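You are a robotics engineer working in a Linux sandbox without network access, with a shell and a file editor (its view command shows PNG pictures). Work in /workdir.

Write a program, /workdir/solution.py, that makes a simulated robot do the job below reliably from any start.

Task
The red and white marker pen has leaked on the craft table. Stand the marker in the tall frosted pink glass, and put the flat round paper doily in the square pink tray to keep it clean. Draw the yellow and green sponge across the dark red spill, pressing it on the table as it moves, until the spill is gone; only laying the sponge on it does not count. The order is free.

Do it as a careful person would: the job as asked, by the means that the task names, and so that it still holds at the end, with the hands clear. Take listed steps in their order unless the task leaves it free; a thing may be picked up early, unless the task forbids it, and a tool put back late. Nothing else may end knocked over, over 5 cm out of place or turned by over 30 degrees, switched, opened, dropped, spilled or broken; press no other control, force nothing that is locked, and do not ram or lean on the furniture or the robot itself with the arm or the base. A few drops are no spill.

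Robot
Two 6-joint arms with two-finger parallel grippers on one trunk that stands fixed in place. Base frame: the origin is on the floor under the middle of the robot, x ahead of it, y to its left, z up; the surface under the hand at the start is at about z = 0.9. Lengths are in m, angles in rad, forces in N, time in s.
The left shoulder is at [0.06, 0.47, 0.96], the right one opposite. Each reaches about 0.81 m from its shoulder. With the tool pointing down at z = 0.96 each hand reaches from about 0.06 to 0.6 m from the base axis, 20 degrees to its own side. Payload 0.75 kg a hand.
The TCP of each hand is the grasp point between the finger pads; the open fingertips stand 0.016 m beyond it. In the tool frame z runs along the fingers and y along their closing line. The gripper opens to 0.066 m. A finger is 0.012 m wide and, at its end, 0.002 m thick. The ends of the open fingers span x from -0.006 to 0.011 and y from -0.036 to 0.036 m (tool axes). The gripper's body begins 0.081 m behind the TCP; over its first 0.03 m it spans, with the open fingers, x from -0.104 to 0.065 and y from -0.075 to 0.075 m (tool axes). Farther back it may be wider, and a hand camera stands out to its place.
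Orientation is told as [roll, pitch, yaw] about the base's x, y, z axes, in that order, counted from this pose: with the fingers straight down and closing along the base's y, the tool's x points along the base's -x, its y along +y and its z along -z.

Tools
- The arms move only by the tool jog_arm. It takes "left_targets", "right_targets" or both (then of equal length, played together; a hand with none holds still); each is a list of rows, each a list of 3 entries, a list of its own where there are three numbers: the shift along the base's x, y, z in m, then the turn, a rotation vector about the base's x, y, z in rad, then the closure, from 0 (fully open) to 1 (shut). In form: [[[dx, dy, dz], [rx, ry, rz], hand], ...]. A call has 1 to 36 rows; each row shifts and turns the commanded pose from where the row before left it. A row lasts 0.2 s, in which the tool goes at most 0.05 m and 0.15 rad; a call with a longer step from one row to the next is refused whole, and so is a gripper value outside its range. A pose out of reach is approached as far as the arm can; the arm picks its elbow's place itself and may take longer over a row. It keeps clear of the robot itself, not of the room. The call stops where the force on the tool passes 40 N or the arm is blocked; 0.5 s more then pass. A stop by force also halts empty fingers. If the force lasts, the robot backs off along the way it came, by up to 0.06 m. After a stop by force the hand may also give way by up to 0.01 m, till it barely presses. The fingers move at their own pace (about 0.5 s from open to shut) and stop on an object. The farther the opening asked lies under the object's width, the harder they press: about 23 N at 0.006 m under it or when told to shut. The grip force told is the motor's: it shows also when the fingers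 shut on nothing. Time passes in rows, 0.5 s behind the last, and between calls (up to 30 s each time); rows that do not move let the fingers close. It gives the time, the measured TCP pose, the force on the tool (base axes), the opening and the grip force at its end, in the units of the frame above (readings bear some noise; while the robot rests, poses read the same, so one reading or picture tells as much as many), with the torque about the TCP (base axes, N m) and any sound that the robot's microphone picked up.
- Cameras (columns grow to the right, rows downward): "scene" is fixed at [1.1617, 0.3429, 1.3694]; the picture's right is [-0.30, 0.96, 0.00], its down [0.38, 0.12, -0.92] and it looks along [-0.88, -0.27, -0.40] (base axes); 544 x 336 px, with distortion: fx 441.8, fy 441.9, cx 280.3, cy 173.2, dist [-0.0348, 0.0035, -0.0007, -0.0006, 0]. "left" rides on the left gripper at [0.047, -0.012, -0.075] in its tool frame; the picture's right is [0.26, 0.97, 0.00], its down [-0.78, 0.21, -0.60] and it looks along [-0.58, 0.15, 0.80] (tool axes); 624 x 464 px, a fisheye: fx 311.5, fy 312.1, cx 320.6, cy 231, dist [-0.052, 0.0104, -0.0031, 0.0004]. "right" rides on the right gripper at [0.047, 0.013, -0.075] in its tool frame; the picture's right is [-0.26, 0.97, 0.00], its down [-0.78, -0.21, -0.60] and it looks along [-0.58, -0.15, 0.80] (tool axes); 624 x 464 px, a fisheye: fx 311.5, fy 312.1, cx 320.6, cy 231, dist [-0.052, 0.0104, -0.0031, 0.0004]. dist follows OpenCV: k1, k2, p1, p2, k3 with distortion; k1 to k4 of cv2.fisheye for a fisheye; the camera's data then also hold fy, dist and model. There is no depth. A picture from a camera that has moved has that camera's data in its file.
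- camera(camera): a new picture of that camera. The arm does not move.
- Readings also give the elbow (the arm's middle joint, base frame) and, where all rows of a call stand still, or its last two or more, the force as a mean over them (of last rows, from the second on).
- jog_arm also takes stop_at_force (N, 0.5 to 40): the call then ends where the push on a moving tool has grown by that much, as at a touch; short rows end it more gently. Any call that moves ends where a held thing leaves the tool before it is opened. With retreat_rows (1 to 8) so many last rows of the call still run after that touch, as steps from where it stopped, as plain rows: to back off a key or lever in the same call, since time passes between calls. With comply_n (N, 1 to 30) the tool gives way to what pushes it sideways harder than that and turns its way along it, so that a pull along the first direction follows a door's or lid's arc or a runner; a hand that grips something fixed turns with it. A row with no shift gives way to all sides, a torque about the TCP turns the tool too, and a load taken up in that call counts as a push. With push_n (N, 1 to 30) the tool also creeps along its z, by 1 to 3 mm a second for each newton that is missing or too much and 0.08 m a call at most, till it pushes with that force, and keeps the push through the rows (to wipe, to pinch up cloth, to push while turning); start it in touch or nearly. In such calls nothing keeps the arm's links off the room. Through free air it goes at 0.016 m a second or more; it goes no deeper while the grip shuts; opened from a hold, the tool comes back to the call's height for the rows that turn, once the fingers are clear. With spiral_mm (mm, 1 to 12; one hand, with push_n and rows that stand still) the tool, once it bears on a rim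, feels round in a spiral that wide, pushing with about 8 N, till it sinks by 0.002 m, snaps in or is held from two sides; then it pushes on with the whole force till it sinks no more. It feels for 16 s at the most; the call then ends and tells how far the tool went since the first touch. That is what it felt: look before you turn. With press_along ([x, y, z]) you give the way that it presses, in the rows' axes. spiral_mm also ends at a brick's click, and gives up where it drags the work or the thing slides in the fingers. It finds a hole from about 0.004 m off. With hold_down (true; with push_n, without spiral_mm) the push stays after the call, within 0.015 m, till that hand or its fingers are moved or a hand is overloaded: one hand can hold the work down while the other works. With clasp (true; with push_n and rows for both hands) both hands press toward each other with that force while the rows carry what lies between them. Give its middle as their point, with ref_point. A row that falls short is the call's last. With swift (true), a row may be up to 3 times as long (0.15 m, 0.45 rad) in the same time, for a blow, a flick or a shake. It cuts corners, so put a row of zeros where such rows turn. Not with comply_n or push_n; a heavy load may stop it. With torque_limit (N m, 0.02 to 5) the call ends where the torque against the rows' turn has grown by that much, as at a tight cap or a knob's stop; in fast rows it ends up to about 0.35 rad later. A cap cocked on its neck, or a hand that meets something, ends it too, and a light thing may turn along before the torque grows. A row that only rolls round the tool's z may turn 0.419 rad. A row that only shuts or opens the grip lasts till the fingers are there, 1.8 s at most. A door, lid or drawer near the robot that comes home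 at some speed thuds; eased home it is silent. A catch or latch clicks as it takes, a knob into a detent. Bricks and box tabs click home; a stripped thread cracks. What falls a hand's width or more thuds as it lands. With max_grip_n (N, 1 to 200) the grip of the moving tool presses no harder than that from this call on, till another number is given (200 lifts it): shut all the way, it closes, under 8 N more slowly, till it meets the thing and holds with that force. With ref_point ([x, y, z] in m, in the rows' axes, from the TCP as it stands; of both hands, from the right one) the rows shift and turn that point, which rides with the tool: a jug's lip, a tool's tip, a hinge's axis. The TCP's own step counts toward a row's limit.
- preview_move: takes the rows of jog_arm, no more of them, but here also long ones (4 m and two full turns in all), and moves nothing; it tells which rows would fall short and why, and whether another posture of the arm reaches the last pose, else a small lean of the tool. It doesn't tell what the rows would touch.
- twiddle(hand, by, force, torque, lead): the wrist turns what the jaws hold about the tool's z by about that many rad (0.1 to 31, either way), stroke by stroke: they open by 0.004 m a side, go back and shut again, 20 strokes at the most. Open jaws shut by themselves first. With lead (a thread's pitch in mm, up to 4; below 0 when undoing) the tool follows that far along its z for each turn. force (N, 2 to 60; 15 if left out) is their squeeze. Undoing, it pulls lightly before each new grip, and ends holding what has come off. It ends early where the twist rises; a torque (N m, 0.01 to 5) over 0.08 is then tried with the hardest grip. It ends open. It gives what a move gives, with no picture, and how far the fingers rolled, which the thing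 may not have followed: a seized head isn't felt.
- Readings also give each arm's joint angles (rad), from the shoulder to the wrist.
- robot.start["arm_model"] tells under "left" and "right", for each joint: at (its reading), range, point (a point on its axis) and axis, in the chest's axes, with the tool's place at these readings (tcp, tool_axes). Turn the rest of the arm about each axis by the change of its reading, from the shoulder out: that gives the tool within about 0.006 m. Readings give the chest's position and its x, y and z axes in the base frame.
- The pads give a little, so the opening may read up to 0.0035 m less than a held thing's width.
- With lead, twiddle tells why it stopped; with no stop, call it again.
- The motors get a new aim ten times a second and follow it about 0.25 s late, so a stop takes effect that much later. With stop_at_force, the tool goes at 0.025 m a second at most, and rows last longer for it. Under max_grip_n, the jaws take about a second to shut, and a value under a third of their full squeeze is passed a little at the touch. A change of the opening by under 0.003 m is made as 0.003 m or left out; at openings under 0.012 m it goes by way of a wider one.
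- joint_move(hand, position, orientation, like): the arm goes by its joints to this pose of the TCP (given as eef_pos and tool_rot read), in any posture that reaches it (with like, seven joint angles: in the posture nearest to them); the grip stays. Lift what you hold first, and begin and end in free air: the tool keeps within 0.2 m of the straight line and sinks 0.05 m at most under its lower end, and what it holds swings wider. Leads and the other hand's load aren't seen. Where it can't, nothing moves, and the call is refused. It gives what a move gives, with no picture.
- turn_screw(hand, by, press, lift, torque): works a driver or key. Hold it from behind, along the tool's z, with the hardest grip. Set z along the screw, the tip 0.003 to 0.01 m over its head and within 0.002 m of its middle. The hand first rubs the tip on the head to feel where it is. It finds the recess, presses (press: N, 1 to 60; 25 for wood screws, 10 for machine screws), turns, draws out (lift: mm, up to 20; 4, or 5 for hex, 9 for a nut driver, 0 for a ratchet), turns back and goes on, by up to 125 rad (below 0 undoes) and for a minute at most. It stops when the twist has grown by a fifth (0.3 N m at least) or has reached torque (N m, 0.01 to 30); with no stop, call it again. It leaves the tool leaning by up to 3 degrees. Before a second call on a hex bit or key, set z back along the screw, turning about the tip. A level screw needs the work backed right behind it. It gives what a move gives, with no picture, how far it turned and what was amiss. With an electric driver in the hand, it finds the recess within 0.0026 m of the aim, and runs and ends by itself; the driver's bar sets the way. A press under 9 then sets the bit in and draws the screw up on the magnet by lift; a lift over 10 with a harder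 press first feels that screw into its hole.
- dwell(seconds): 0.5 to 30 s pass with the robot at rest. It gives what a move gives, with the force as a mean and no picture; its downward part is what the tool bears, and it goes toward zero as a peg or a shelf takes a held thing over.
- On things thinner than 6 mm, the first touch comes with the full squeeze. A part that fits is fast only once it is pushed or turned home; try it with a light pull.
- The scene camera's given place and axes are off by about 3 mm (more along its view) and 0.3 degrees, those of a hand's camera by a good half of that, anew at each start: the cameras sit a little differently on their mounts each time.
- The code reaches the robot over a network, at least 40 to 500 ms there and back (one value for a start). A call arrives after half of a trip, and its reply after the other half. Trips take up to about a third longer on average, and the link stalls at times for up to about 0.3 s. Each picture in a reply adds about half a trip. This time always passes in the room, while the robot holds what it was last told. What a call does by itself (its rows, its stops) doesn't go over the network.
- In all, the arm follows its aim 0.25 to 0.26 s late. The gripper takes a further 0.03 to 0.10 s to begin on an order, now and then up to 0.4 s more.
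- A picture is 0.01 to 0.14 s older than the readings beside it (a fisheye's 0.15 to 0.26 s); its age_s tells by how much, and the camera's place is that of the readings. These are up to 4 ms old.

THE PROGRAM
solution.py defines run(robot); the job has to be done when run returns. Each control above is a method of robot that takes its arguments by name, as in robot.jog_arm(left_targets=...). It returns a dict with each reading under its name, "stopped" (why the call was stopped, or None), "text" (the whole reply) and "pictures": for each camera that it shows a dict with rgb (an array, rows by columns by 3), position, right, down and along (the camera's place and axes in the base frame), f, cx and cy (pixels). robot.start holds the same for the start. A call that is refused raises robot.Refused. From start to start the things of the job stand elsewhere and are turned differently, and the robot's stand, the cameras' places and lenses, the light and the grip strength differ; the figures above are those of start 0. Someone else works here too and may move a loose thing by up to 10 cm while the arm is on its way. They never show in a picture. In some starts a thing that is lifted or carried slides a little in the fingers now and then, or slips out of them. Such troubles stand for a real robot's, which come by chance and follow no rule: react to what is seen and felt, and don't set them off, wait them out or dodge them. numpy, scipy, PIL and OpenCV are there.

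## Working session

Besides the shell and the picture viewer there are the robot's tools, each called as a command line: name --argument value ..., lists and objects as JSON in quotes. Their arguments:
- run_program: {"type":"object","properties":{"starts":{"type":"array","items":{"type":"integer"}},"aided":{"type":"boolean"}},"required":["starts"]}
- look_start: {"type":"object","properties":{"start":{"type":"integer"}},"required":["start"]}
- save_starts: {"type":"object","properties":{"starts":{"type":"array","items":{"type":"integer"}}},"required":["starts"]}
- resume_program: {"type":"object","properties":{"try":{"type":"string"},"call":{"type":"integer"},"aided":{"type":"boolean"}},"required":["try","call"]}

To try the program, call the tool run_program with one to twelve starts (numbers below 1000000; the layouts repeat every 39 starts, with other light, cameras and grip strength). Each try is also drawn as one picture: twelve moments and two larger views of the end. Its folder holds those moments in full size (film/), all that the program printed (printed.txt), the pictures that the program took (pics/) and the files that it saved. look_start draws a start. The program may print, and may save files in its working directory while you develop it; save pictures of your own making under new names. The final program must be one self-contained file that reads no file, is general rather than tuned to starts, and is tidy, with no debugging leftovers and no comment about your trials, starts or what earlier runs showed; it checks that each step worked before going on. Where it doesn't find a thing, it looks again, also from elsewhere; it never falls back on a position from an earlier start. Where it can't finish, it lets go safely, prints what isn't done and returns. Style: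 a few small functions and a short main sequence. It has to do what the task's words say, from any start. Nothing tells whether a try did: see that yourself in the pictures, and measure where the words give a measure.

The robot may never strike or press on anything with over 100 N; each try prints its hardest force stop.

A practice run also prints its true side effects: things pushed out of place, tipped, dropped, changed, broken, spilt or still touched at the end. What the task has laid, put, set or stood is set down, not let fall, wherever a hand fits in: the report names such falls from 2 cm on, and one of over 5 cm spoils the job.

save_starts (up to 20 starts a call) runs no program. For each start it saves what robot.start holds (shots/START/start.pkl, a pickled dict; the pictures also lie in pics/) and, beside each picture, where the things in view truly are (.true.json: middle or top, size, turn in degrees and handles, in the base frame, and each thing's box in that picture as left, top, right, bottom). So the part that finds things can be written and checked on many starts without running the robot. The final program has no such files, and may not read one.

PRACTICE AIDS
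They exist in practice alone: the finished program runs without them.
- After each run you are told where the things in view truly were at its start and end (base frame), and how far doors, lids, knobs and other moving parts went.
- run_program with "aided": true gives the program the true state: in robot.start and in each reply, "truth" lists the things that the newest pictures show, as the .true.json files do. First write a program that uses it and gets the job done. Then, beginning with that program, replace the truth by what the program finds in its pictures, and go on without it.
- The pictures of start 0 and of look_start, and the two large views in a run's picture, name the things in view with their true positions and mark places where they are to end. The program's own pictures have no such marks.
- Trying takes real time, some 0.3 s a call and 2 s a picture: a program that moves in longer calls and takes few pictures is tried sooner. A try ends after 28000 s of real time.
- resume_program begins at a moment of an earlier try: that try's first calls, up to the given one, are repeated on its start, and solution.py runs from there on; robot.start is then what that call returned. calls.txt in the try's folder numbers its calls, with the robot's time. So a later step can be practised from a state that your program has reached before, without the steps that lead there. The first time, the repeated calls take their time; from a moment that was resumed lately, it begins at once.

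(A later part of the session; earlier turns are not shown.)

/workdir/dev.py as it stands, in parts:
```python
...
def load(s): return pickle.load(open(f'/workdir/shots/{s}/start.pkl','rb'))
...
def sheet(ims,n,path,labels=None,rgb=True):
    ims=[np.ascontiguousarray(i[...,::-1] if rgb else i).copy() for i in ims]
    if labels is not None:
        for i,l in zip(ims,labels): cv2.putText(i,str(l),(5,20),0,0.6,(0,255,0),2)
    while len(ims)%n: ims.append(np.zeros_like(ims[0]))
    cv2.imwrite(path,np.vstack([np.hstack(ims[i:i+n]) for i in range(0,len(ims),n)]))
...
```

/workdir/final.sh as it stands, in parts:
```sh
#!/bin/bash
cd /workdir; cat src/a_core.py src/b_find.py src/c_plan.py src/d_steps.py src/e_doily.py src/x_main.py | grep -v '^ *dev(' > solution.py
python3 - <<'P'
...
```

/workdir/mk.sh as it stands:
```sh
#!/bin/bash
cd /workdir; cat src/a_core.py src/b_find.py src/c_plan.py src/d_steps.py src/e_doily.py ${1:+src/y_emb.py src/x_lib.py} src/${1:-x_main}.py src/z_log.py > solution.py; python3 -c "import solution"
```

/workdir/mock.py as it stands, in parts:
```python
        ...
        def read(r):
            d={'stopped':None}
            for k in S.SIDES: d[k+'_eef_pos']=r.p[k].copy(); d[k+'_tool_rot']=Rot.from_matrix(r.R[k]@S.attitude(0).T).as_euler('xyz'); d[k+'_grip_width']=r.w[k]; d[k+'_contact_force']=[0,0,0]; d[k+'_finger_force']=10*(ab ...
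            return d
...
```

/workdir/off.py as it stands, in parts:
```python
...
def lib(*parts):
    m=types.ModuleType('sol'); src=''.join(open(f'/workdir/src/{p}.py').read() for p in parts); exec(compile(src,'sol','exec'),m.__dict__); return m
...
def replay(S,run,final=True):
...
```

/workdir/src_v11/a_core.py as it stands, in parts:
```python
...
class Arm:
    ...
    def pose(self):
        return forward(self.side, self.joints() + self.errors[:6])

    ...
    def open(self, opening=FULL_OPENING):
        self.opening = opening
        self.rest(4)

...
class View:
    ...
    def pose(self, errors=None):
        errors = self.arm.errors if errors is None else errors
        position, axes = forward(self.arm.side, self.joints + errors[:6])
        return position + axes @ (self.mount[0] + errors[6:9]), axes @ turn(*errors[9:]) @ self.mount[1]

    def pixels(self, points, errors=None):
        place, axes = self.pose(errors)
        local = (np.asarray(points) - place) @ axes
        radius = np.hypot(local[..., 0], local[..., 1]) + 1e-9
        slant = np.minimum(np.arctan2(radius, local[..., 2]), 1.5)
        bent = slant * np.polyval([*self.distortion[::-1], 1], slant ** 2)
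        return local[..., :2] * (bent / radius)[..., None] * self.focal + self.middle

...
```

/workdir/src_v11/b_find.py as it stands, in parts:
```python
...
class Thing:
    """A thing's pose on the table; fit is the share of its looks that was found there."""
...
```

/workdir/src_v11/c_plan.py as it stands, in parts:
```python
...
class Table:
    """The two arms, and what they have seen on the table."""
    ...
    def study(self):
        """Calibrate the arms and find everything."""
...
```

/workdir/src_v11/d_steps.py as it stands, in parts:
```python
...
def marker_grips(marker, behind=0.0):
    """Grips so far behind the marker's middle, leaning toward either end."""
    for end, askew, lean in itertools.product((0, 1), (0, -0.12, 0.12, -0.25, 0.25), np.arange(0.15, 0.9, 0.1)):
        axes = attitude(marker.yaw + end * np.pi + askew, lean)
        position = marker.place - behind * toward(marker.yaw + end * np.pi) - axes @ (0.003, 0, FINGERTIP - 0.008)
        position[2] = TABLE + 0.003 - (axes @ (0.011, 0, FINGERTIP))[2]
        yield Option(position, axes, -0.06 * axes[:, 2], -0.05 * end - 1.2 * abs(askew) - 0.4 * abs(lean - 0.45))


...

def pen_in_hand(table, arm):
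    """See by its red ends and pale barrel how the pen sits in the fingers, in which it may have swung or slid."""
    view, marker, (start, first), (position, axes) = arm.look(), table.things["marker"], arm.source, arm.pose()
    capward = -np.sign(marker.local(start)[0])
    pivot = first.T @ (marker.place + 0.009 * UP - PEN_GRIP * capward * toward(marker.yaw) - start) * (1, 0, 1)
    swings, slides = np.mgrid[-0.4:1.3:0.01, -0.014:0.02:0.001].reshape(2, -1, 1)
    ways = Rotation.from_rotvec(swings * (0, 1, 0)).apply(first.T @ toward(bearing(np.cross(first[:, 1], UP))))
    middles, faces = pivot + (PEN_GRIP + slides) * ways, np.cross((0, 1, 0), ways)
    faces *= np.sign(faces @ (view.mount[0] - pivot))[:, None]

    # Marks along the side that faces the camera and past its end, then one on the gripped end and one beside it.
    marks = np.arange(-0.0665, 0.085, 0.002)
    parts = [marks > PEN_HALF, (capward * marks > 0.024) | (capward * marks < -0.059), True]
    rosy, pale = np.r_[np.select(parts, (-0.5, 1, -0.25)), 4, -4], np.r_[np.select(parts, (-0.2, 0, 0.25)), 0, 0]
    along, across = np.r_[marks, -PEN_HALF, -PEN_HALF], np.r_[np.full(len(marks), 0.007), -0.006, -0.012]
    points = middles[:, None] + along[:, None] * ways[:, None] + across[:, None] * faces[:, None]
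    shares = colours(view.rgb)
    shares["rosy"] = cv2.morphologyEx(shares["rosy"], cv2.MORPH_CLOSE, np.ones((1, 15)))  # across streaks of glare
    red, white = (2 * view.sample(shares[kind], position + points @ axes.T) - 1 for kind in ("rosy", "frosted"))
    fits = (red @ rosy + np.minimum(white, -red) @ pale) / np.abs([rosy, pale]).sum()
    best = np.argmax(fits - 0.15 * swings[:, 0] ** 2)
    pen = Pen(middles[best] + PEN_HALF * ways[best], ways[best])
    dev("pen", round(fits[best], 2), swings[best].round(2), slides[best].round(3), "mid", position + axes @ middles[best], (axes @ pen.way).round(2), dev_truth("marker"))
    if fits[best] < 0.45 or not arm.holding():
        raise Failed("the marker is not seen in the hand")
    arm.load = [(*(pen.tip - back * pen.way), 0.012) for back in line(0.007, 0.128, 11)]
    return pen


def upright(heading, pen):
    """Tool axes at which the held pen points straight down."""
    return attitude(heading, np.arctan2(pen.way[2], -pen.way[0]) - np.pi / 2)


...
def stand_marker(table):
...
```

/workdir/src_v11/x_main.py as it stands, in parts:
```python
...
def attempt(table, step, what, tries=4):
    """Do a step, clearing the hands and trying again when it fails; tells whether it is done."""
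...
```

View /workdir/pics/w.png

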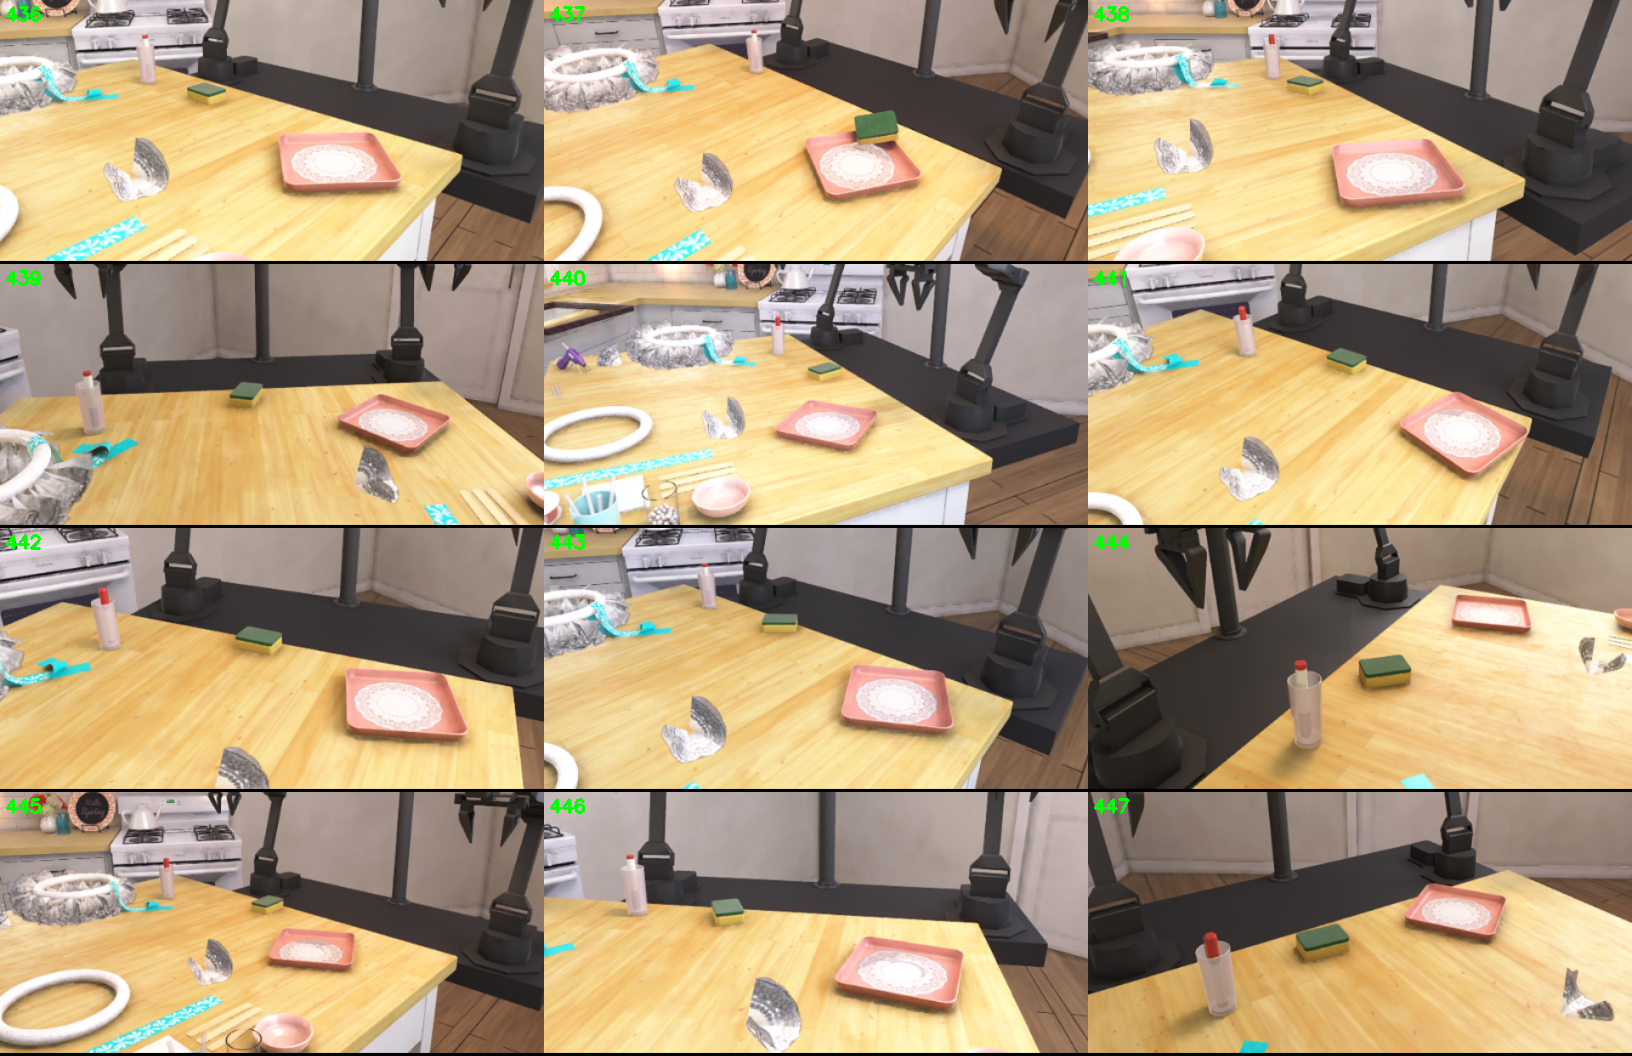

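View /workdir/pics/v.png

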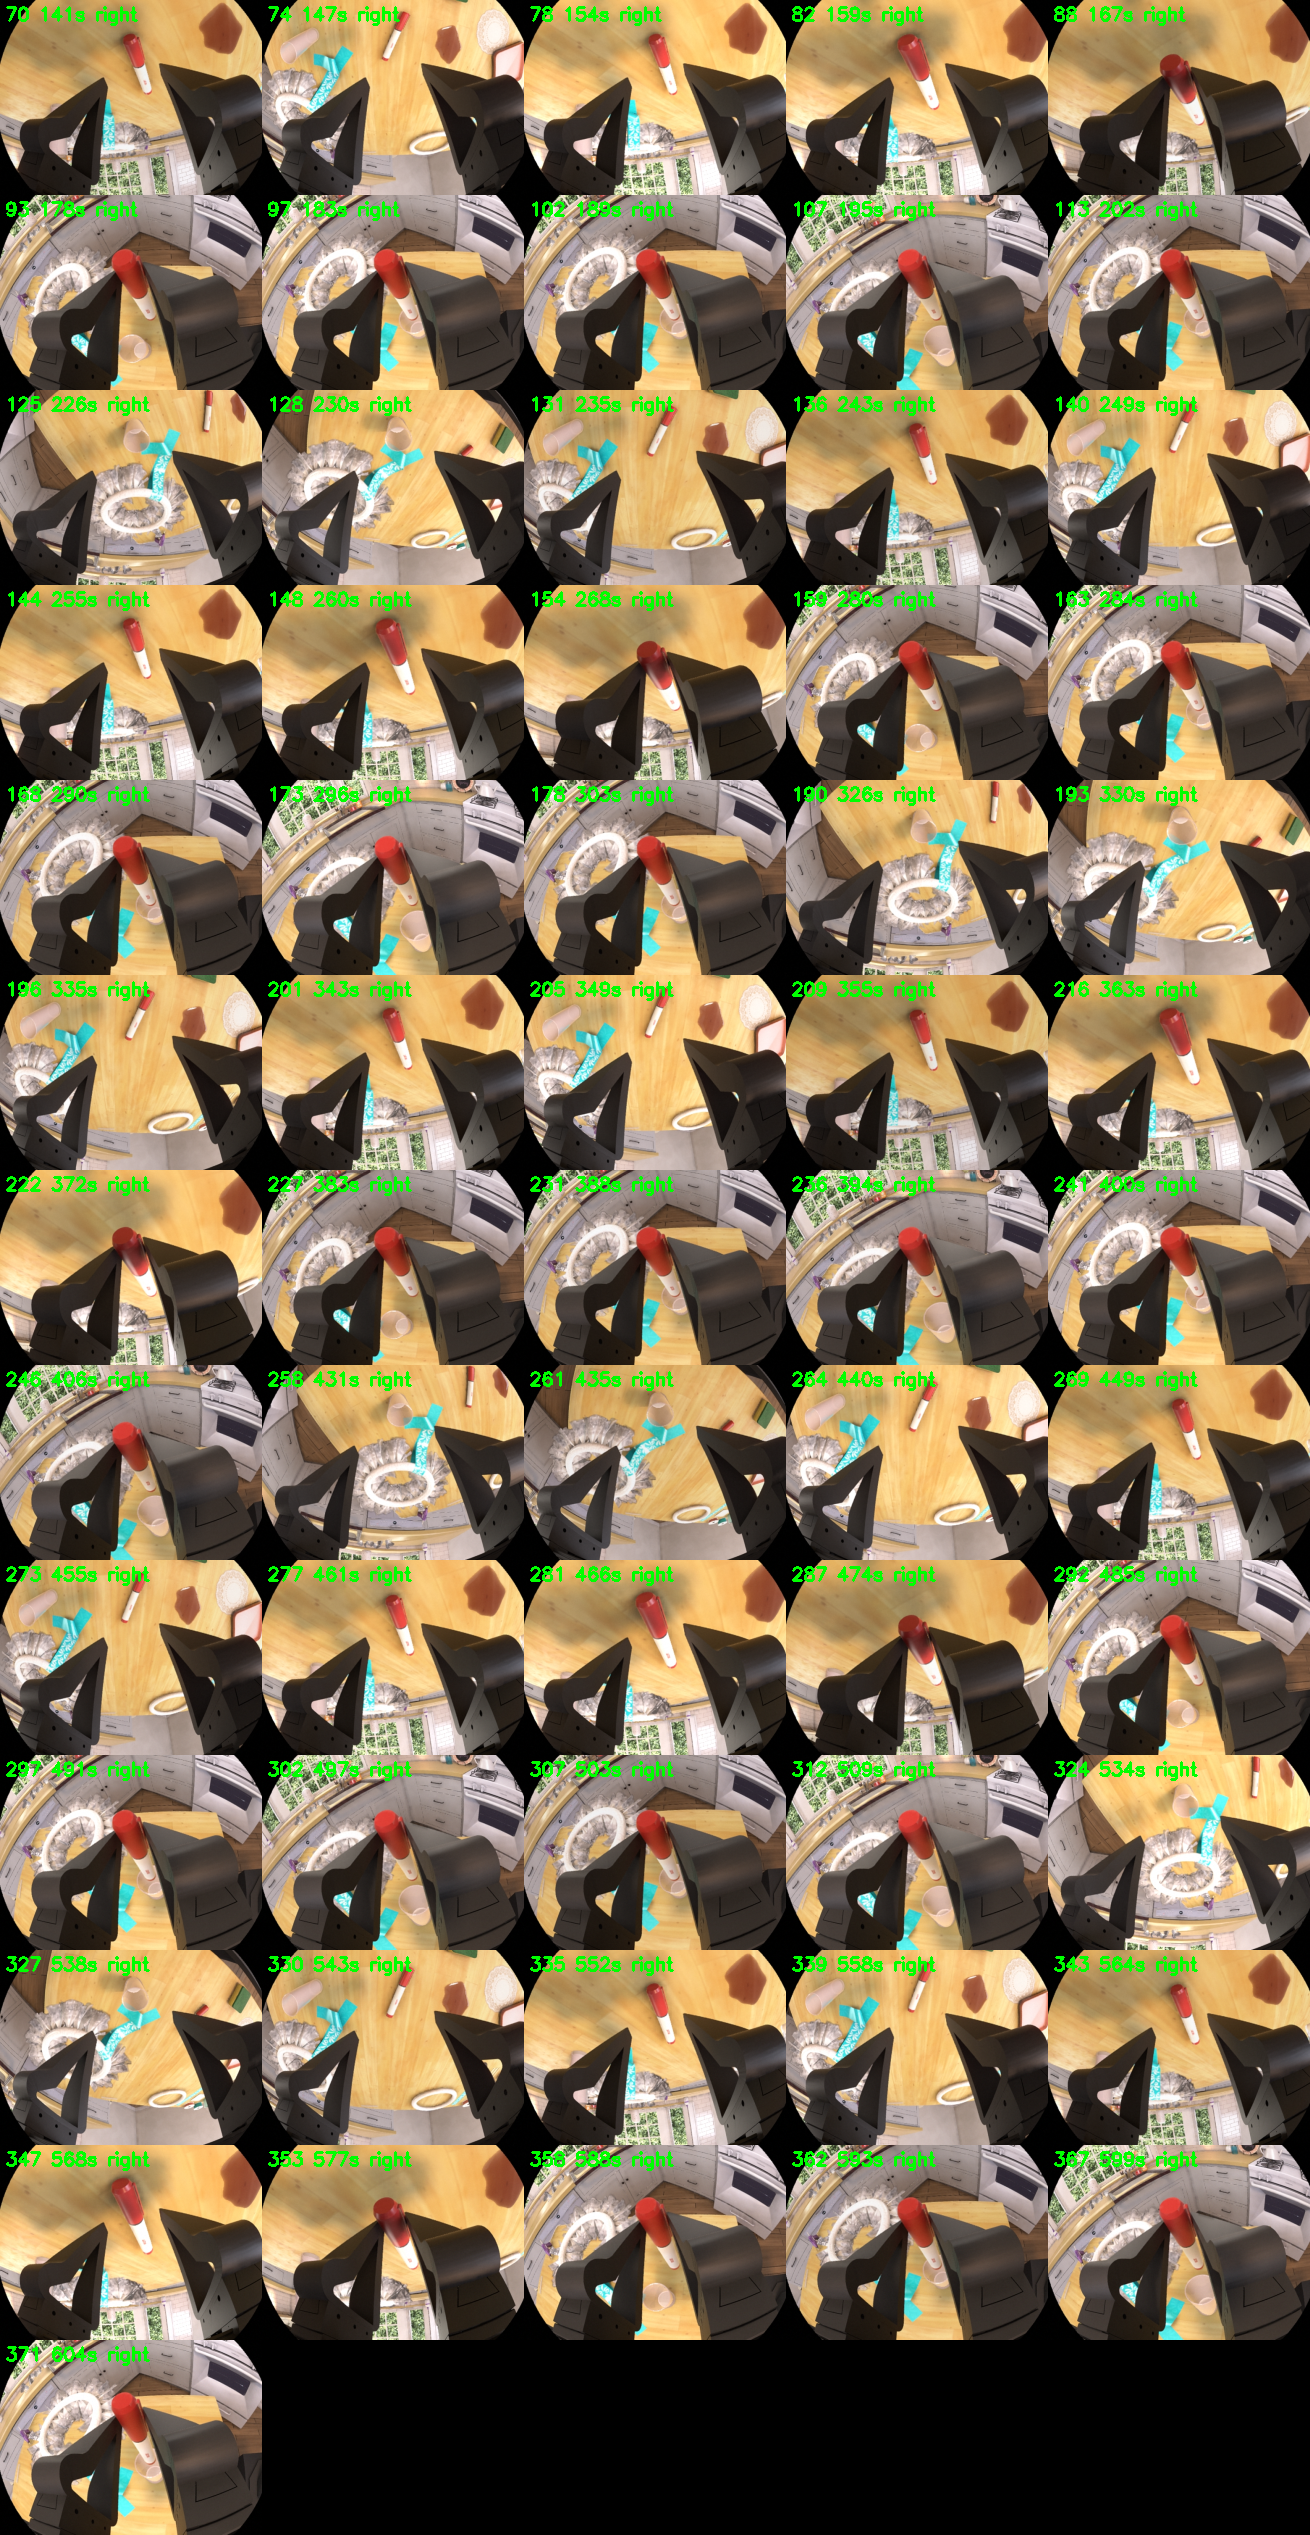

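```bash
cd /workdir; cat src/z_log.py | head -40; wc -l pen.py pen2.py; cat pen2.py; cat > src/x_e21.py <<'P'


def run(robot):
    table = Table(robot)
    table.study()
    attempt(table, stand_marker, "stand the marker in the glass", tries=1)
P
./mk.sh x_e21
```

```text
# ---- development logging (not part of the final program)
import pickle as _pk, time as _tm
np.set_printoptions(precision=4, suppress=True, linewidth=200)
LOG = []; TRUTH = {}; SPY = []
class Spy:
    def __init__(s, robot):
        s.r = robot; s.start = robot.start; s.Refused = robot.Refused; s.n = 0; s.arms = []; s.calls = open('moves.txt', 'w'); s.note(robot.start); SPY.append(s)
    def note(s, r):
        for t in r.get('truth', []) or []:
            o = TRUTH.get(t['name'])
            if o and t['name'] in _NAMES.values() and np.linalg.norm(np.subtract(o['centre'], t['centre'])) > 0.008 and not any(_NAMES.get(a.held) == t['name'] for a in s.arms):
                print('   # MOVED', t['name'], o['centre'], t['centre'], o.get('yaw', ''), t.get('yaw', ''), file=s.calls)
            TRUTH[t['name']] = t
    def __getattr__(s, name):
        def call(**k):
            r = getattr(s.r, name)(**k); s.n += 1; s.note(r)
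            if name == 'camera':
                pic = {a: b for a, b in r['pictures'][k['camera']].items() if a != 'rgb'}
                arm = [a for a in s.arms if a.side == k['camera']]
                LOG.append(dict(n=s.n, cam=k['camera'], pic=pic, truth=dict(TRUTH), reading={a: b for a, b in arm[0].reading.items() if a != 'pictures'} if arm else None,
                                errors=[a.errors.copy() for a in s.arms], load=list(arm[0].load) if arm else [], things={k: (t.name, t.place.copy(), t.yaw) for k, t in TABLES[0].things.items()}))
                _pk.dump(LOG, open('log.pkl', 'wb'))
                print(s.n, 'camera', k['camera'], file=s.calls, flush=True)
            elif name == 'jog_arm':
                h = 'left' if 'left_targets' in k else 'right'
                a = [a for a in s.arms if a.side == h][0]; old = a.reading; a.reading = r; p, R = a.pose(); a.reading = old
                print(s.n, h[0], f"t={r['time_s']:.1f}", len(k[h + '_targets']), p, R[:, 2].round(2), 'F', r[h + '_contact_force'], 'w', r[h + '_grip_width'], r[h + '_finger_force'],
                      r['stopped'] or '', r.get('sound', ''), file=s.calls, flush=True)
            return r
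        return call
_init = Arm.__init__
def _spy_init(self, robot, side):
    _init(self, robot, side)
    if isinstance(robot, Spy): robot.arms.append(self)
Arm.__init__ = _spy_init
TABLES = []
_tinit = Table.__init__
def _spy_tinit(self, robot): _tinit(self, robot); TABLES.append(self)
  54 pen.py
  33 pen2.py
  87 total
from off import *
import re
from multiprocessing import Pool
def cases(run):
    S=lib('a_core','b_find','c_plan','d_steps'); ns=[]; n=0
    for l in open(f'runs/{run}/moves.txt'):
        if l[0].isdigit(): n=int(l.split()[0])
        elif '# pen' in l: ns.append(n)
    try: arms,views=replay(S,run)
    except Exception as e: return []
    L={e['n']:e for e in pickle.load(open(f'runs/{run}/log.pkl','rb'))}; out=[]; src=None
    for v in views:
        if v.n not in ns or not L[v.n].get('things') or not len(L[v.n].get('load',[])): continue
        e=L[v.n]; arm=v.arm; arm.reading=e['reading']; arm.errors=e['errors'][1]; arm.opening=0
        m=S.Thing('marker',e['things']['marker'][1],e['things']['marker'][2]); load=np.array(e['load'])
        if abs(load[0,3]-0.009)<1e-6:
            first=arm.pose()[1]; src=(m.place+0.009*S.UP-first@load[5,:3],first)
        if src is None: continue
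        arm.source=src; arm.look=lambda:v; T=types.SimpleNamespace(things={'marker':m}); got=[]
        S.dev=lambda *a:got.append(a); S.dev_truth=lambda n:''
        try: S.pen_in_hand(T,arm)
        except S.Failed: pass
        g=got[0]; t=v.truth.get('marker pen')
        out.append((run,v.n,g[1],g[2][0],g[3][0],((g[5]-t['centre'])*1000).round() if t else None,arm.holding()))
    return out
if __name__=='__main__':
    runs=[f.split('/')[1] for f in sorted(glob.glob('runs/0[3-9]*/moves.txt')) if '# pen' in open(f).read()]
    res=[r for rs in Pool(2).map(cases,runs) for r in rs]; pickle.dump(res,open(sys.argv[1],'wb'))
    print(len(res),'fits sorted',sorted(float(r[2]) for r in res))
    if len(sys.argv)>2:
        old=pickle.load(open(sys.argv[2],'rb'))
        for a,b in zip(old,res):
            if abs(a[3]-b[3])>0.035 or abs(a[4]-b[4])>0.0025 or min(a[2],b[2])<0.65: print(a[:6],'->',b[2:])
```

run_program --starts '[445,250]' --aided true

```text
start 445: the program crashed; ended at 99 s after 56 calls; force stops 0; side effects: none; picture: runs/070_start445/film.png
truly, at the start (base frame, m): marker pen middle [0.506, -0.305, 0.909], turned 162.0 degrees; pink tumbler top [0.489, -0.531, 0.909], turned -163.0 degrees; flat paper doily middle [0.429, 0.0, 0.9], its own corners [[0.478, 0.069, 0.9], [0.36, 0.049, 0.9], [0.38, -0.069, 0.9], [0.499, -0.049, 0.9]], 100% lying open; doily tray middle [0.529, 0.151, 0.911], turned 32.0 degrees; sponge middle [0.337, -0.183, 0.916]; frosted glass middle [0.489, -0.531, 0.958], turned -163.0 degrees; hanging ribbon middle [0.632, -0.507, 0.921], its own corners [[0.531, -0.442, 0.9], [0.554, -0.412, 0.9], [0.582, -0.547, 0.9], [0.546, -0.538, 0.9]], 54% lying open
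truly, at the end (base frame, m): marker pen middle [0.506, -0.305, 0.909], turned 162.0 degrees; pink tumbler top [0.489, -0.531, 0.909], turned -163.0 degrees; flat paper doily middle [0.429, 0.0, 0.9], its own corners [[0.478, 0.069, 0.9], [0.36, 0.049, 0.9], [0.38, -0.069, 0.9], [0.499, -0.049, 0.9]], 100% lying open; doily tray middle [0.529, 0.151, 0.911], turned 32.0 degrees; sponge middle [0.337, -0.183, 0.916]; frosted glass middle [0.489, -0.531, 0.958], turned -163.0 degrees
Traceback (most recent call last):
  File "solution.py", line 1391, in run
    def run(robot): _run(Spy(robot))
                    ~~~~^^^^^^^^^^^^
  File "solution.py", line 1347, in run
    attempt(table, stand_marker, "stand the marker in the glass", tries=1)
    ^^^^^^^
NameError: name 'attempt' is not defined

start 250: the program crashed; ended at 98 s after 56 calls; force stops 0; side effects: none; picture: runs/070_start250/film.png
truly, at the start (base frame, m): marker pen middle [0.506, -0.305, 0.909], turned 162.0 degrees; pink tumbler top [0.489, -0.531, 0.909], turned -163.0 degrees; flat paper doily middle [0.429, 0.0, 0.9], its own corners [[0.478, 0.069, 0.9], [0.36, 0.049, 0.9], [0.38, -0.069, 0.9], [0.499, -0.049, 0.9]], 100% lying open; doily tray middle [0.529, 0.151, 0.911], turned 32.0 degrees; sponge middle [0.337, -0.183, 0.916]; frosted glass middle [0.489, -0.531, 0.958], turned -163.0 degrees; hanging ribbon middle [0.632, -0.507, 0.921], its own corners [[0.531, -0.442, 0.9], [0.554, -0.412, 0.9], [0.582, -0.547, 0.9], [0.546, -0.538, 0.9]], 54% lying open
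truly, at the end (base frame, m): marker pen middle [0.506, -0.305, 0.909], turned 162.0 degrees; pink tumbler top [0.489, -0.531, 0.909], turned -163.0 degrees; flat paper doily middle [0.429, 0.0, 0.9], its own corners [[0.478, 0.069, 0.9], [0.36, 0.049, 0.9], [0.38, -0.069, 0.9], [0.499, -0.049, 0.9]], 100% lying open; doily tray middle [0.529, 0.151, 0.911], turned 32.0 degrees; sponge middle [0.337, -0.183, 0.916]; frosted glass middle [0.489, -0.531, 0.958], turned -163.0 degrees
Traceback (most recent call last):
  File "solution.py", line 1391, in run
    def run(robot): _run(Spy(robot))
                    ~~~~^^^^^^^^^^^^
  File "solution.py", line 1347, in run
    attempt(table, stand_marker, "stand the marker in the glass", tries=1)
    ^^^^^^^
NameError: name 'attempt' is not defined
```

```bash
cd /workdir; cat > src/x_e21.py <<'P'


def run(robot):
    table = Table(robot)
    table.study()
    try:
        stand_marker(table)
    except Failed as trouble:
        print(trouble)
P
./mk.sh x_e21
```

```text
(no output)
```

run_program --starts '[445,250]' --aided true

```text
start 445: the program ran to its end; ended at 206 s after 115 calls; force stops 0; side effects: marker is still touched; picture: runs/071_start445/film.png
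truly, at the start (base frame, m): marker pen middle [0.506, -0.305, 0.909], turned 162.0 degrees; pink tumbler top [0.489, -0.531, 0.909], turned -163.0 degrees; flat paper doily middle [0.429, 0.0, 0.9], its own corners [[0.478, 0.069, 0.9], [0.36, 0.049, 0.9], [0.38, -0.069, 0.9], [0.499, -0.049, 0.9]], 100% lying open; doily tray middle [0.529, 0.151, 0.911], turned 32.0 degrees; sponge middle [0.337, -0.183, 0.916]; frosted glass middle [0.489, -0.531, 0.958], turned -163.0 degrees; hanging ribbon middle [0.632, -0.507, 0.921], its own corners [[0.531, -0.442, 0.9], [0.554, -0.412, 0.9], [0.582, -0.547, 0.9], [0.546, -0.538, 0.9]], 54% lying open
truly, at the end (base frame, m): marker pen middle [0.491, -0.543, 1.113], turned 97.0 degrees; pink tumbler top [0.489, -0.531, 0.909], turned -163.0 degrees; flat paper doily middle [0.429, 0.0, 0.9], its own corners [[0.478, 0.069, 0.9], [0.36, 0.049, 0.9], [0.38, -0.069, 0.9], [0.499, -0.049, 0.9]], 100% lying open; doily tray middle [0.529, 0.151, 0.911], turned 32.0 degrees; sponge middle [0.337, -0.183, 0.916]; frosted glass middle [0.489, -0.531, 0.958], turned -163.0 degrees; hanging ribbon middle [0.632, -0.507, 0.921], its own corners [[0.531, -0.442, 0.9], [0.554, -0.412, 0.9], [0.582, -0.547, 0.9], [0.546, -0.538, 0.9]], 54% lying open; doily wreath middle [0.757, -0.641, 0.958], turned 180.0 degrees
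the marker does not hold still in the fingers

start 250: the program ran to its end; ended at 216 s after 118 calls; force stops 0; side effects: none; picture: runs/071_start250/film.png
truly, at the start (base frame, m): marker pen middle [0.506, -0.305, 0.909], turned 162.0 degrees; pink tumbler top [0.489, -0.531, 0.909], turned -163.0 degrees; flat paper doily middle [0.429, 0.0, 0.9], its own corners [[0.478, 0.069, 0.9], [0.36, 0.049, 0.9], [0.38, -0.069, 0.9], [0.499, -0.049, 0.9]], 100% lying open; doily tray middle [0.529, 0.151, 0.911], turned 32.0 degrees; sponge middle [0.337, -0.183, 0.916]; frosted glass middle [0.489, -0.531, 0.958], turned -163.0 degrees; hanging ribbon middle [0.632, -0.507, 0.921], its own corners [[0.531, -0.442, 0.9], [0.554, -0.412, 0.9], [0.582, -0.547, 0.9], [0.546, -0.538, 0.9]], 54% lying open
truly, at the end (base frame, m): marker pen middle [0.483, -0.532, 0.976], turned -74.0 degrees; pink tumbler top [0.489, -0.531, 0.909], turned -163.0 degrees; flat paper doily middle [0.429, 0.0, 0.9], its own corners [[0.478, 0.069, 0.9], [0.36, 0.049, 0.9], [0.38, -0.069, 0.9], [0.499, -0.049, 0.9]], 100% lying open; doily tray middle [0.529, 0.151, 0.911], turned 32.0 degrees; sponge middle [0.337, -0.183, 0.916]; frosted glass middle [0.489, -0.531, 0.958], turned -163.0 degrees; hanging ribbon middle [0.632, -0.507, 0.921], its own corners [[0.531, -0.442, 0.9], [0.554, -0.412, 0.9], [0.582, -0.547, 0.9], [0.546, -0.538, 0.9]], 54% lying open; doily wreath middle [0.757, -0.641, 0.958], turned 180.0 degrees
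```

```bash
cd /workdir; cp final_v4.py solution.py; grep -h "# pen\|# top" runs/071_start445/moves.txt runs/071_start250/moves.txt | cut -c1-170
```

```text
   # pen 0.92 [-0.01] [0.] mid [ 0.5069 -0.3162  0.9437] [ 0.94 -0.34 -0.01] true [0.506, -0.306, 0.943] 162.0 1
   # pen 0.82 [-0.31] [-0.009] mid [ 0.4782 -0.5259  1.1094] [-0.06  0.29 -0.96] true [0.485, -0.532, 1.104] 78.0 91
   # pen 0.82 [0.01] [-0.002] mid [ 0.4861 -0.5549  1.0924] [ 0.07 -0.32 -0.95] true [0.49, -0.547, 1.096] 101.0 109
   # pen 0.77 [-0.28] [-0.011] mid [ 0.4795 -0.5259  1.1068] [-0.07  0.27 -0.96] true [0.486, -0.53, 1.099] 11.0 90
   # pen 0.82 [0.01] [-0.002] mid [ 0.4851 -0.5527  1.0902] [ 0.07 -0.28 -0.96] true [0.489, -0.545, 1.093] 102.0 106
   # pen 0.93 [-0.01] [0.002] mid [ 0.5059 -0.3161  0.9401] [ 0.94 -0.33 -0.02] true [0.504, -0.307, 0.94] 162.0 2
   # pen 0.77 [-0.02] [-0.005] mid [ 0.4825 -0.5345  1.1046] [ 0.    0.01 -1.  ] true [0.487, -0.529, 1.104] 56.0 91
   # pen 0.79 [-0.02] [-0.004] mid [ 0.4805 -0.5384  1.0963] [ 0. -0. -1.] true [0.484, -0.532, 1.096] 73.0 91
   # top standing marker fit 0.97 [ 0.479 -0.538] 0 true [0.483, -0.532, 0.976] -74.0 90
   # top standing marker fit 0.97 [ 0.478 -0.54 ] 0 true [0.483, -0.532, 0.976] -74.0 90
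```

```bash
cd /workdir; sed -n '/^def pen_in_hand/,/^def upright/p' src/d_steps.py > /dev/null; cat > t.py <<'P'
from off import *
import inspect
S=lib('a_core','b_find','c_plan','d_steps')
src=open('src/d_steps.py').read(); body=src[src.index('def pen_in_hand'):src.index('def upright')]
body=body.replace('    dev("pen"','    global LOC; LOC=dict(locals())\n    dev("pen"'); exec(body,S.__dict__)
ims=[];lab=[]
for run in ('071_start445','071_start250'):
    ns=[]
    for l in open(f'runs/{run}/moves.txt'):
        if l[0].isdigit(): n=int(l.split()[0])
        elif '# pen' in l: ns.append(n)
    arms,views=replay(S,run); L={e['n']:e for e in pickle.load(open(f'runs/{run}/log.pkl','rb'))}
    for v in views:
        if v.n not in ns: continue
        e=L[v.n]; arm=v.arm; arm.reading=e['reading']; arm.errors=e['errors'][1]; arm.opening=0
        m=S.Thing('marker',e['things']['marker'][1],e['things']['marker'][2]); load=np.array(e['load'])
        if abs(load[0,3]-0.009)<1e-6: first=arm.pose()[1]; s0=(m.place+0.009*S.UP-first@load[5,:3],first)
        arm.source=s0; arm.look=lambda:v; S.dev=lambda *a:0; S.dev_truth=lambda n:''
        S.pen_in_hand(types.SimpleNamespace(things={'marker':m}),arm); D=S.LOC
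        f=D['fits'].reshape(170,-1); print(run,v.n,D['swings'][D['best']].round(2),D['slides'][D['best']].round(3),f.max(axis=1)[:70:5].round(2))
        k0=40*f.shape[1]+14
        im=v.rgb.copy(); big=cv2.resize(im,None,fx=2,fy=2)
        for k,c in((k0,(0,255,0)),(D['best'],(0,0,255))):
            for p,r in zip(v.pixels(D['position']+D['points'][k]@D['axes'].T),D['rosy']): cv2.circle(big,tuple((2*p).astype(int).tolist()),2 if r>0 else 1,c,-1)
        sh=np.dstack([D['shares']['rosy'],D['shares']['frosted'],D['shares']['frosted']])*255
        ims.append(np.vstack([big[240:680,540:800],cv2.resize(sh.astype(np.uint8),None,fx=2,fy=2)[240:680,540:800]])); lab.append(str(v.n))
sheet(ims[:3]+ims[5:7],5,'pics/v.png',lab[:3]+lab[5:7])
P
python3 t.py
```

```text
Traceback (most recent call last):
  File "/workdir/t.py", line 20, in <module>
    f=D['fits'].reshape(170,-1); print(run,v.n,D['swings'][D['best']].round(2),D['slides'][D['best']].round(3),f.max(axis=1)[:70:5].round(2))
ValueError: cannot reshape array of size 5814 into shape (170,newaxis)
```

View /workdir/pics/v.png

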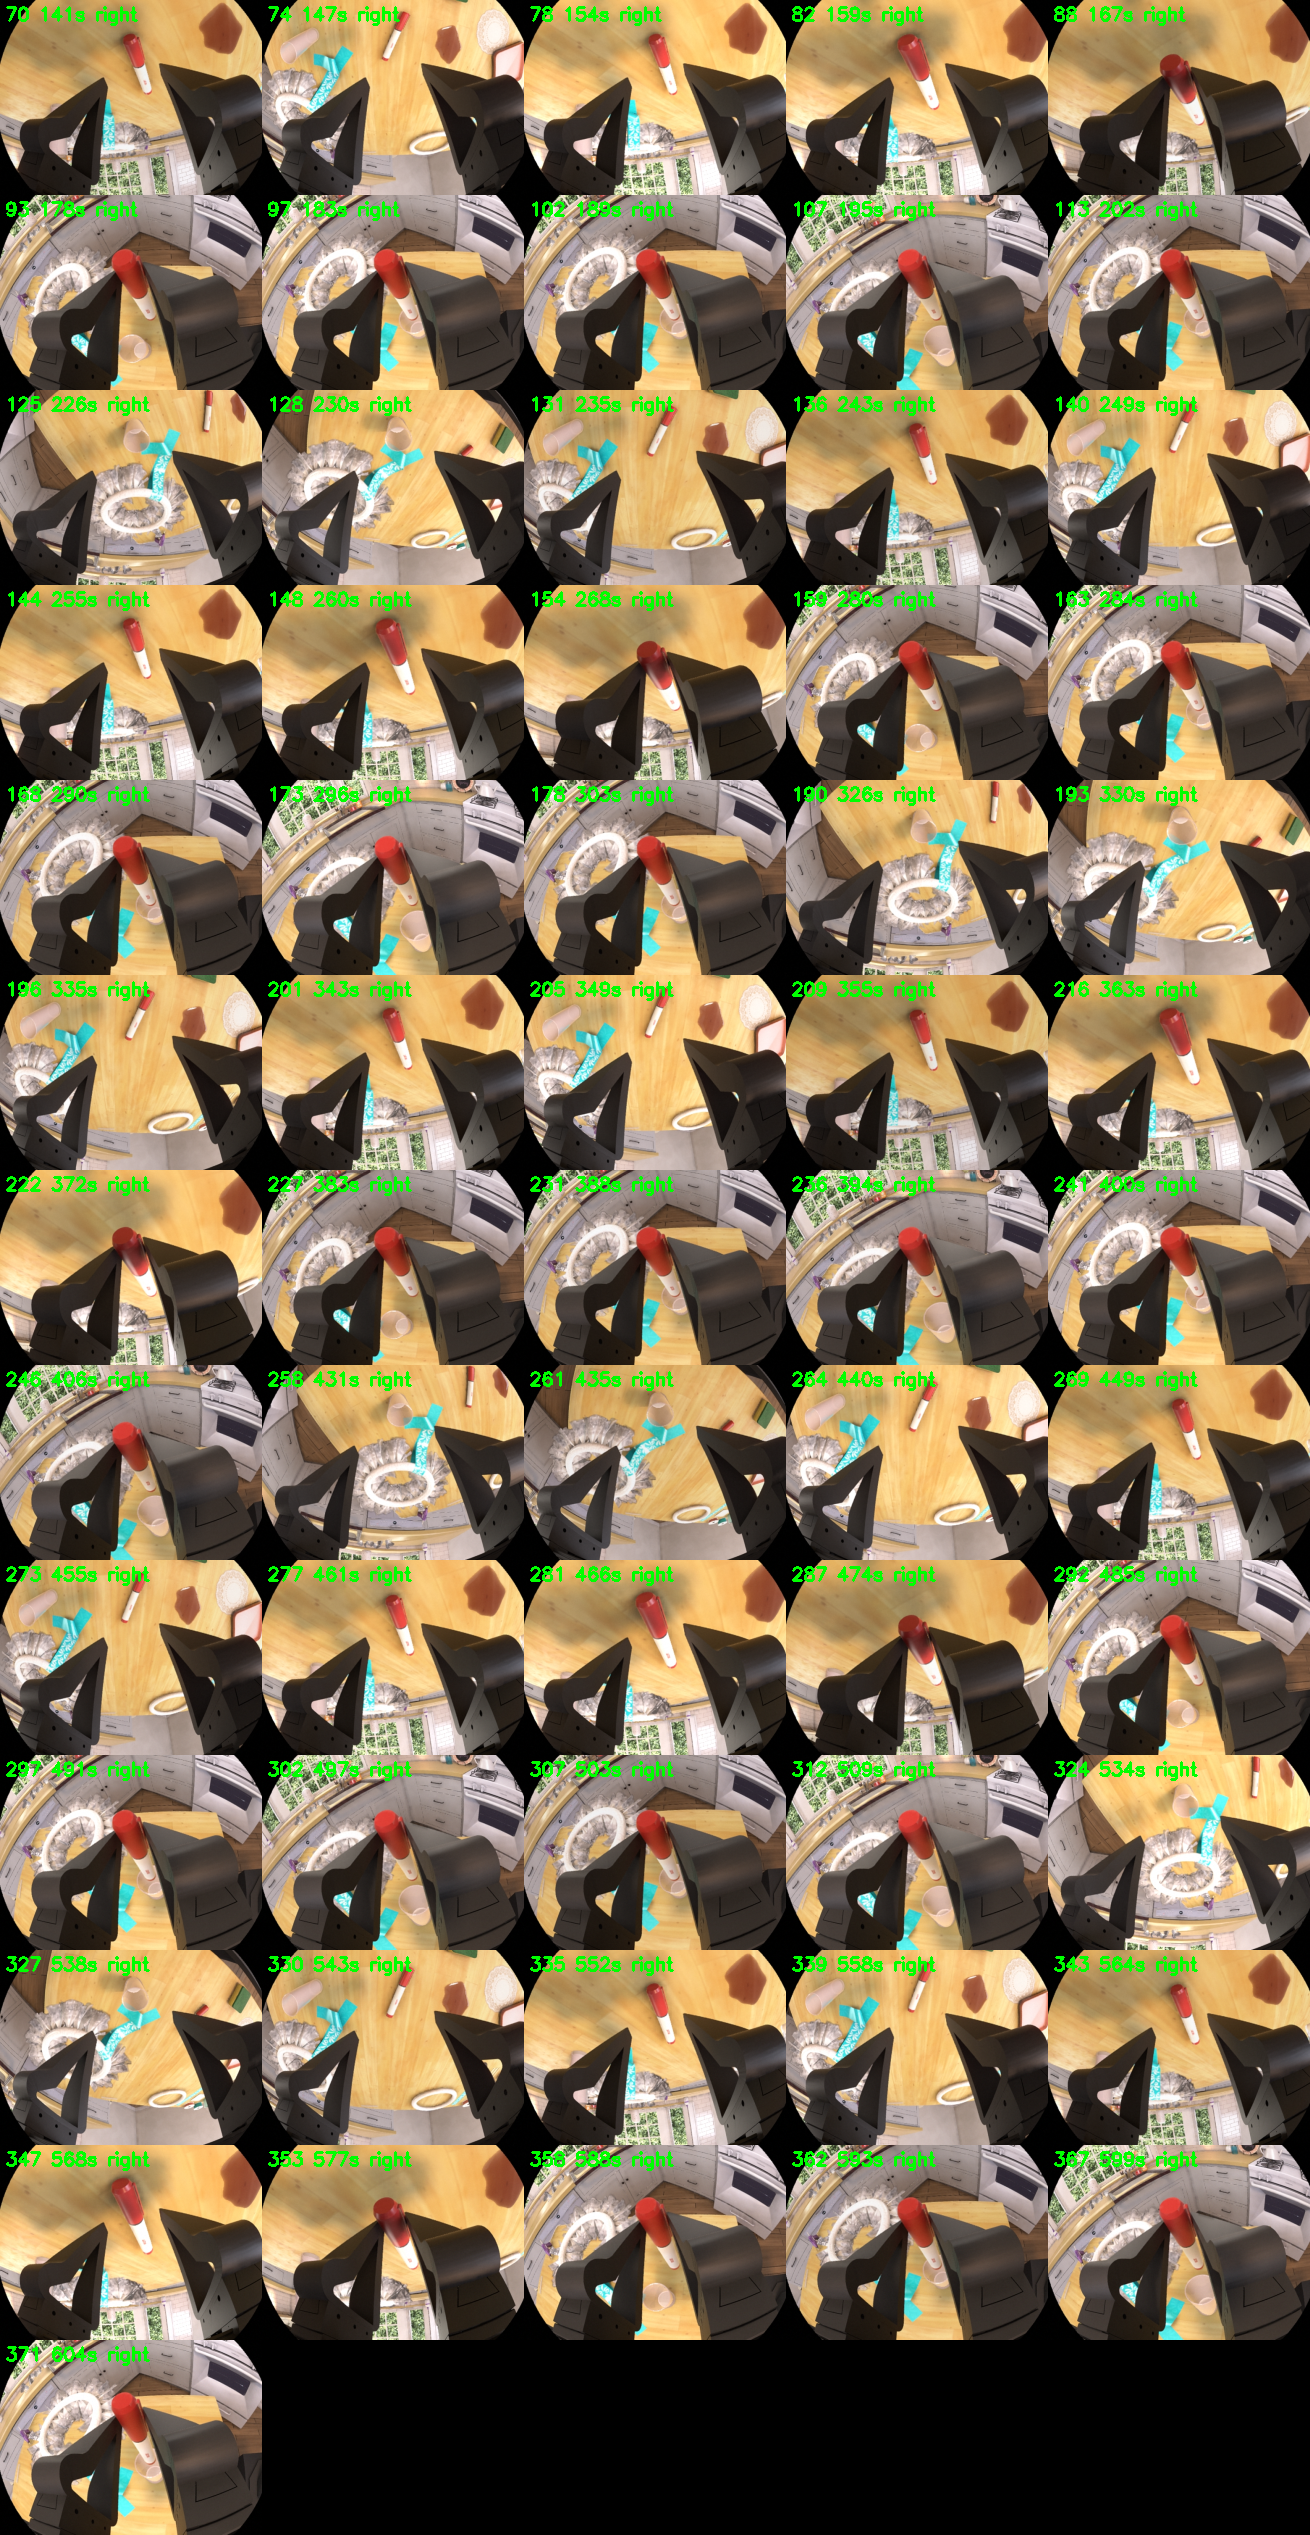

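```bash
cd /workdir; sed -i 's/reshape(170,-1)/reshape(171,-1)/' t.py; rm pics/v.png; python3 t.py
```

```text
071_start445 90 [0.] [0.] [0.46 0.51 0.54 0.56 0.65 0.72 0.76 0.77 0.91 0.69 0.7  0.66 0.59 0.49]
071_start445 99 [-0.3] [-0.008] [0.7  0.74 0.79 0.74 0.7  0.73 0.7  0.63 0.66 0.56 0.64 0.67 0.65 0.57]
071_start445 104 [0.02] [-0.001] [0.63 0.63 0.66 0.66 0.67 0.68 0.63 0.62 0.72 0.62 0.67 0.68 0.65 0.56]
071_start445 108 [-0.24] [-0.004] [0.67 0.7  0.74 0.76 0.72 0.72 0.71 0.63 0.68 0.56 0.66 0.67 0.64 0.56]
071_start445 114 [0.02] [-0.002] [0.65 0.66 0.67 0.7  0.72 0.73 0.71 0.63 0.68 0.62 0.63 0.67 0.65 0.57]
071_start250 89 [0.01] [0.003] [0.46 0.52 0.54 0.59 0.66 0.73 0.76 0.77 0.9  0.69 0.68 0.65 0.58 0.48]
071_start250 98 [-0.27] [-0.004] [0.66 0.71 0.75 0.77 0.73 0.72 0.7  0.63 0.76 0.57 0.62 0.67 0.61 0.52]
071_start250 105 [0.] [-0.002] [0.69 0.73 0.76 0.75 0.74 0.74 0.72 0.69 0.78 0.58 0.63 0.67 0.6  0.51]
```

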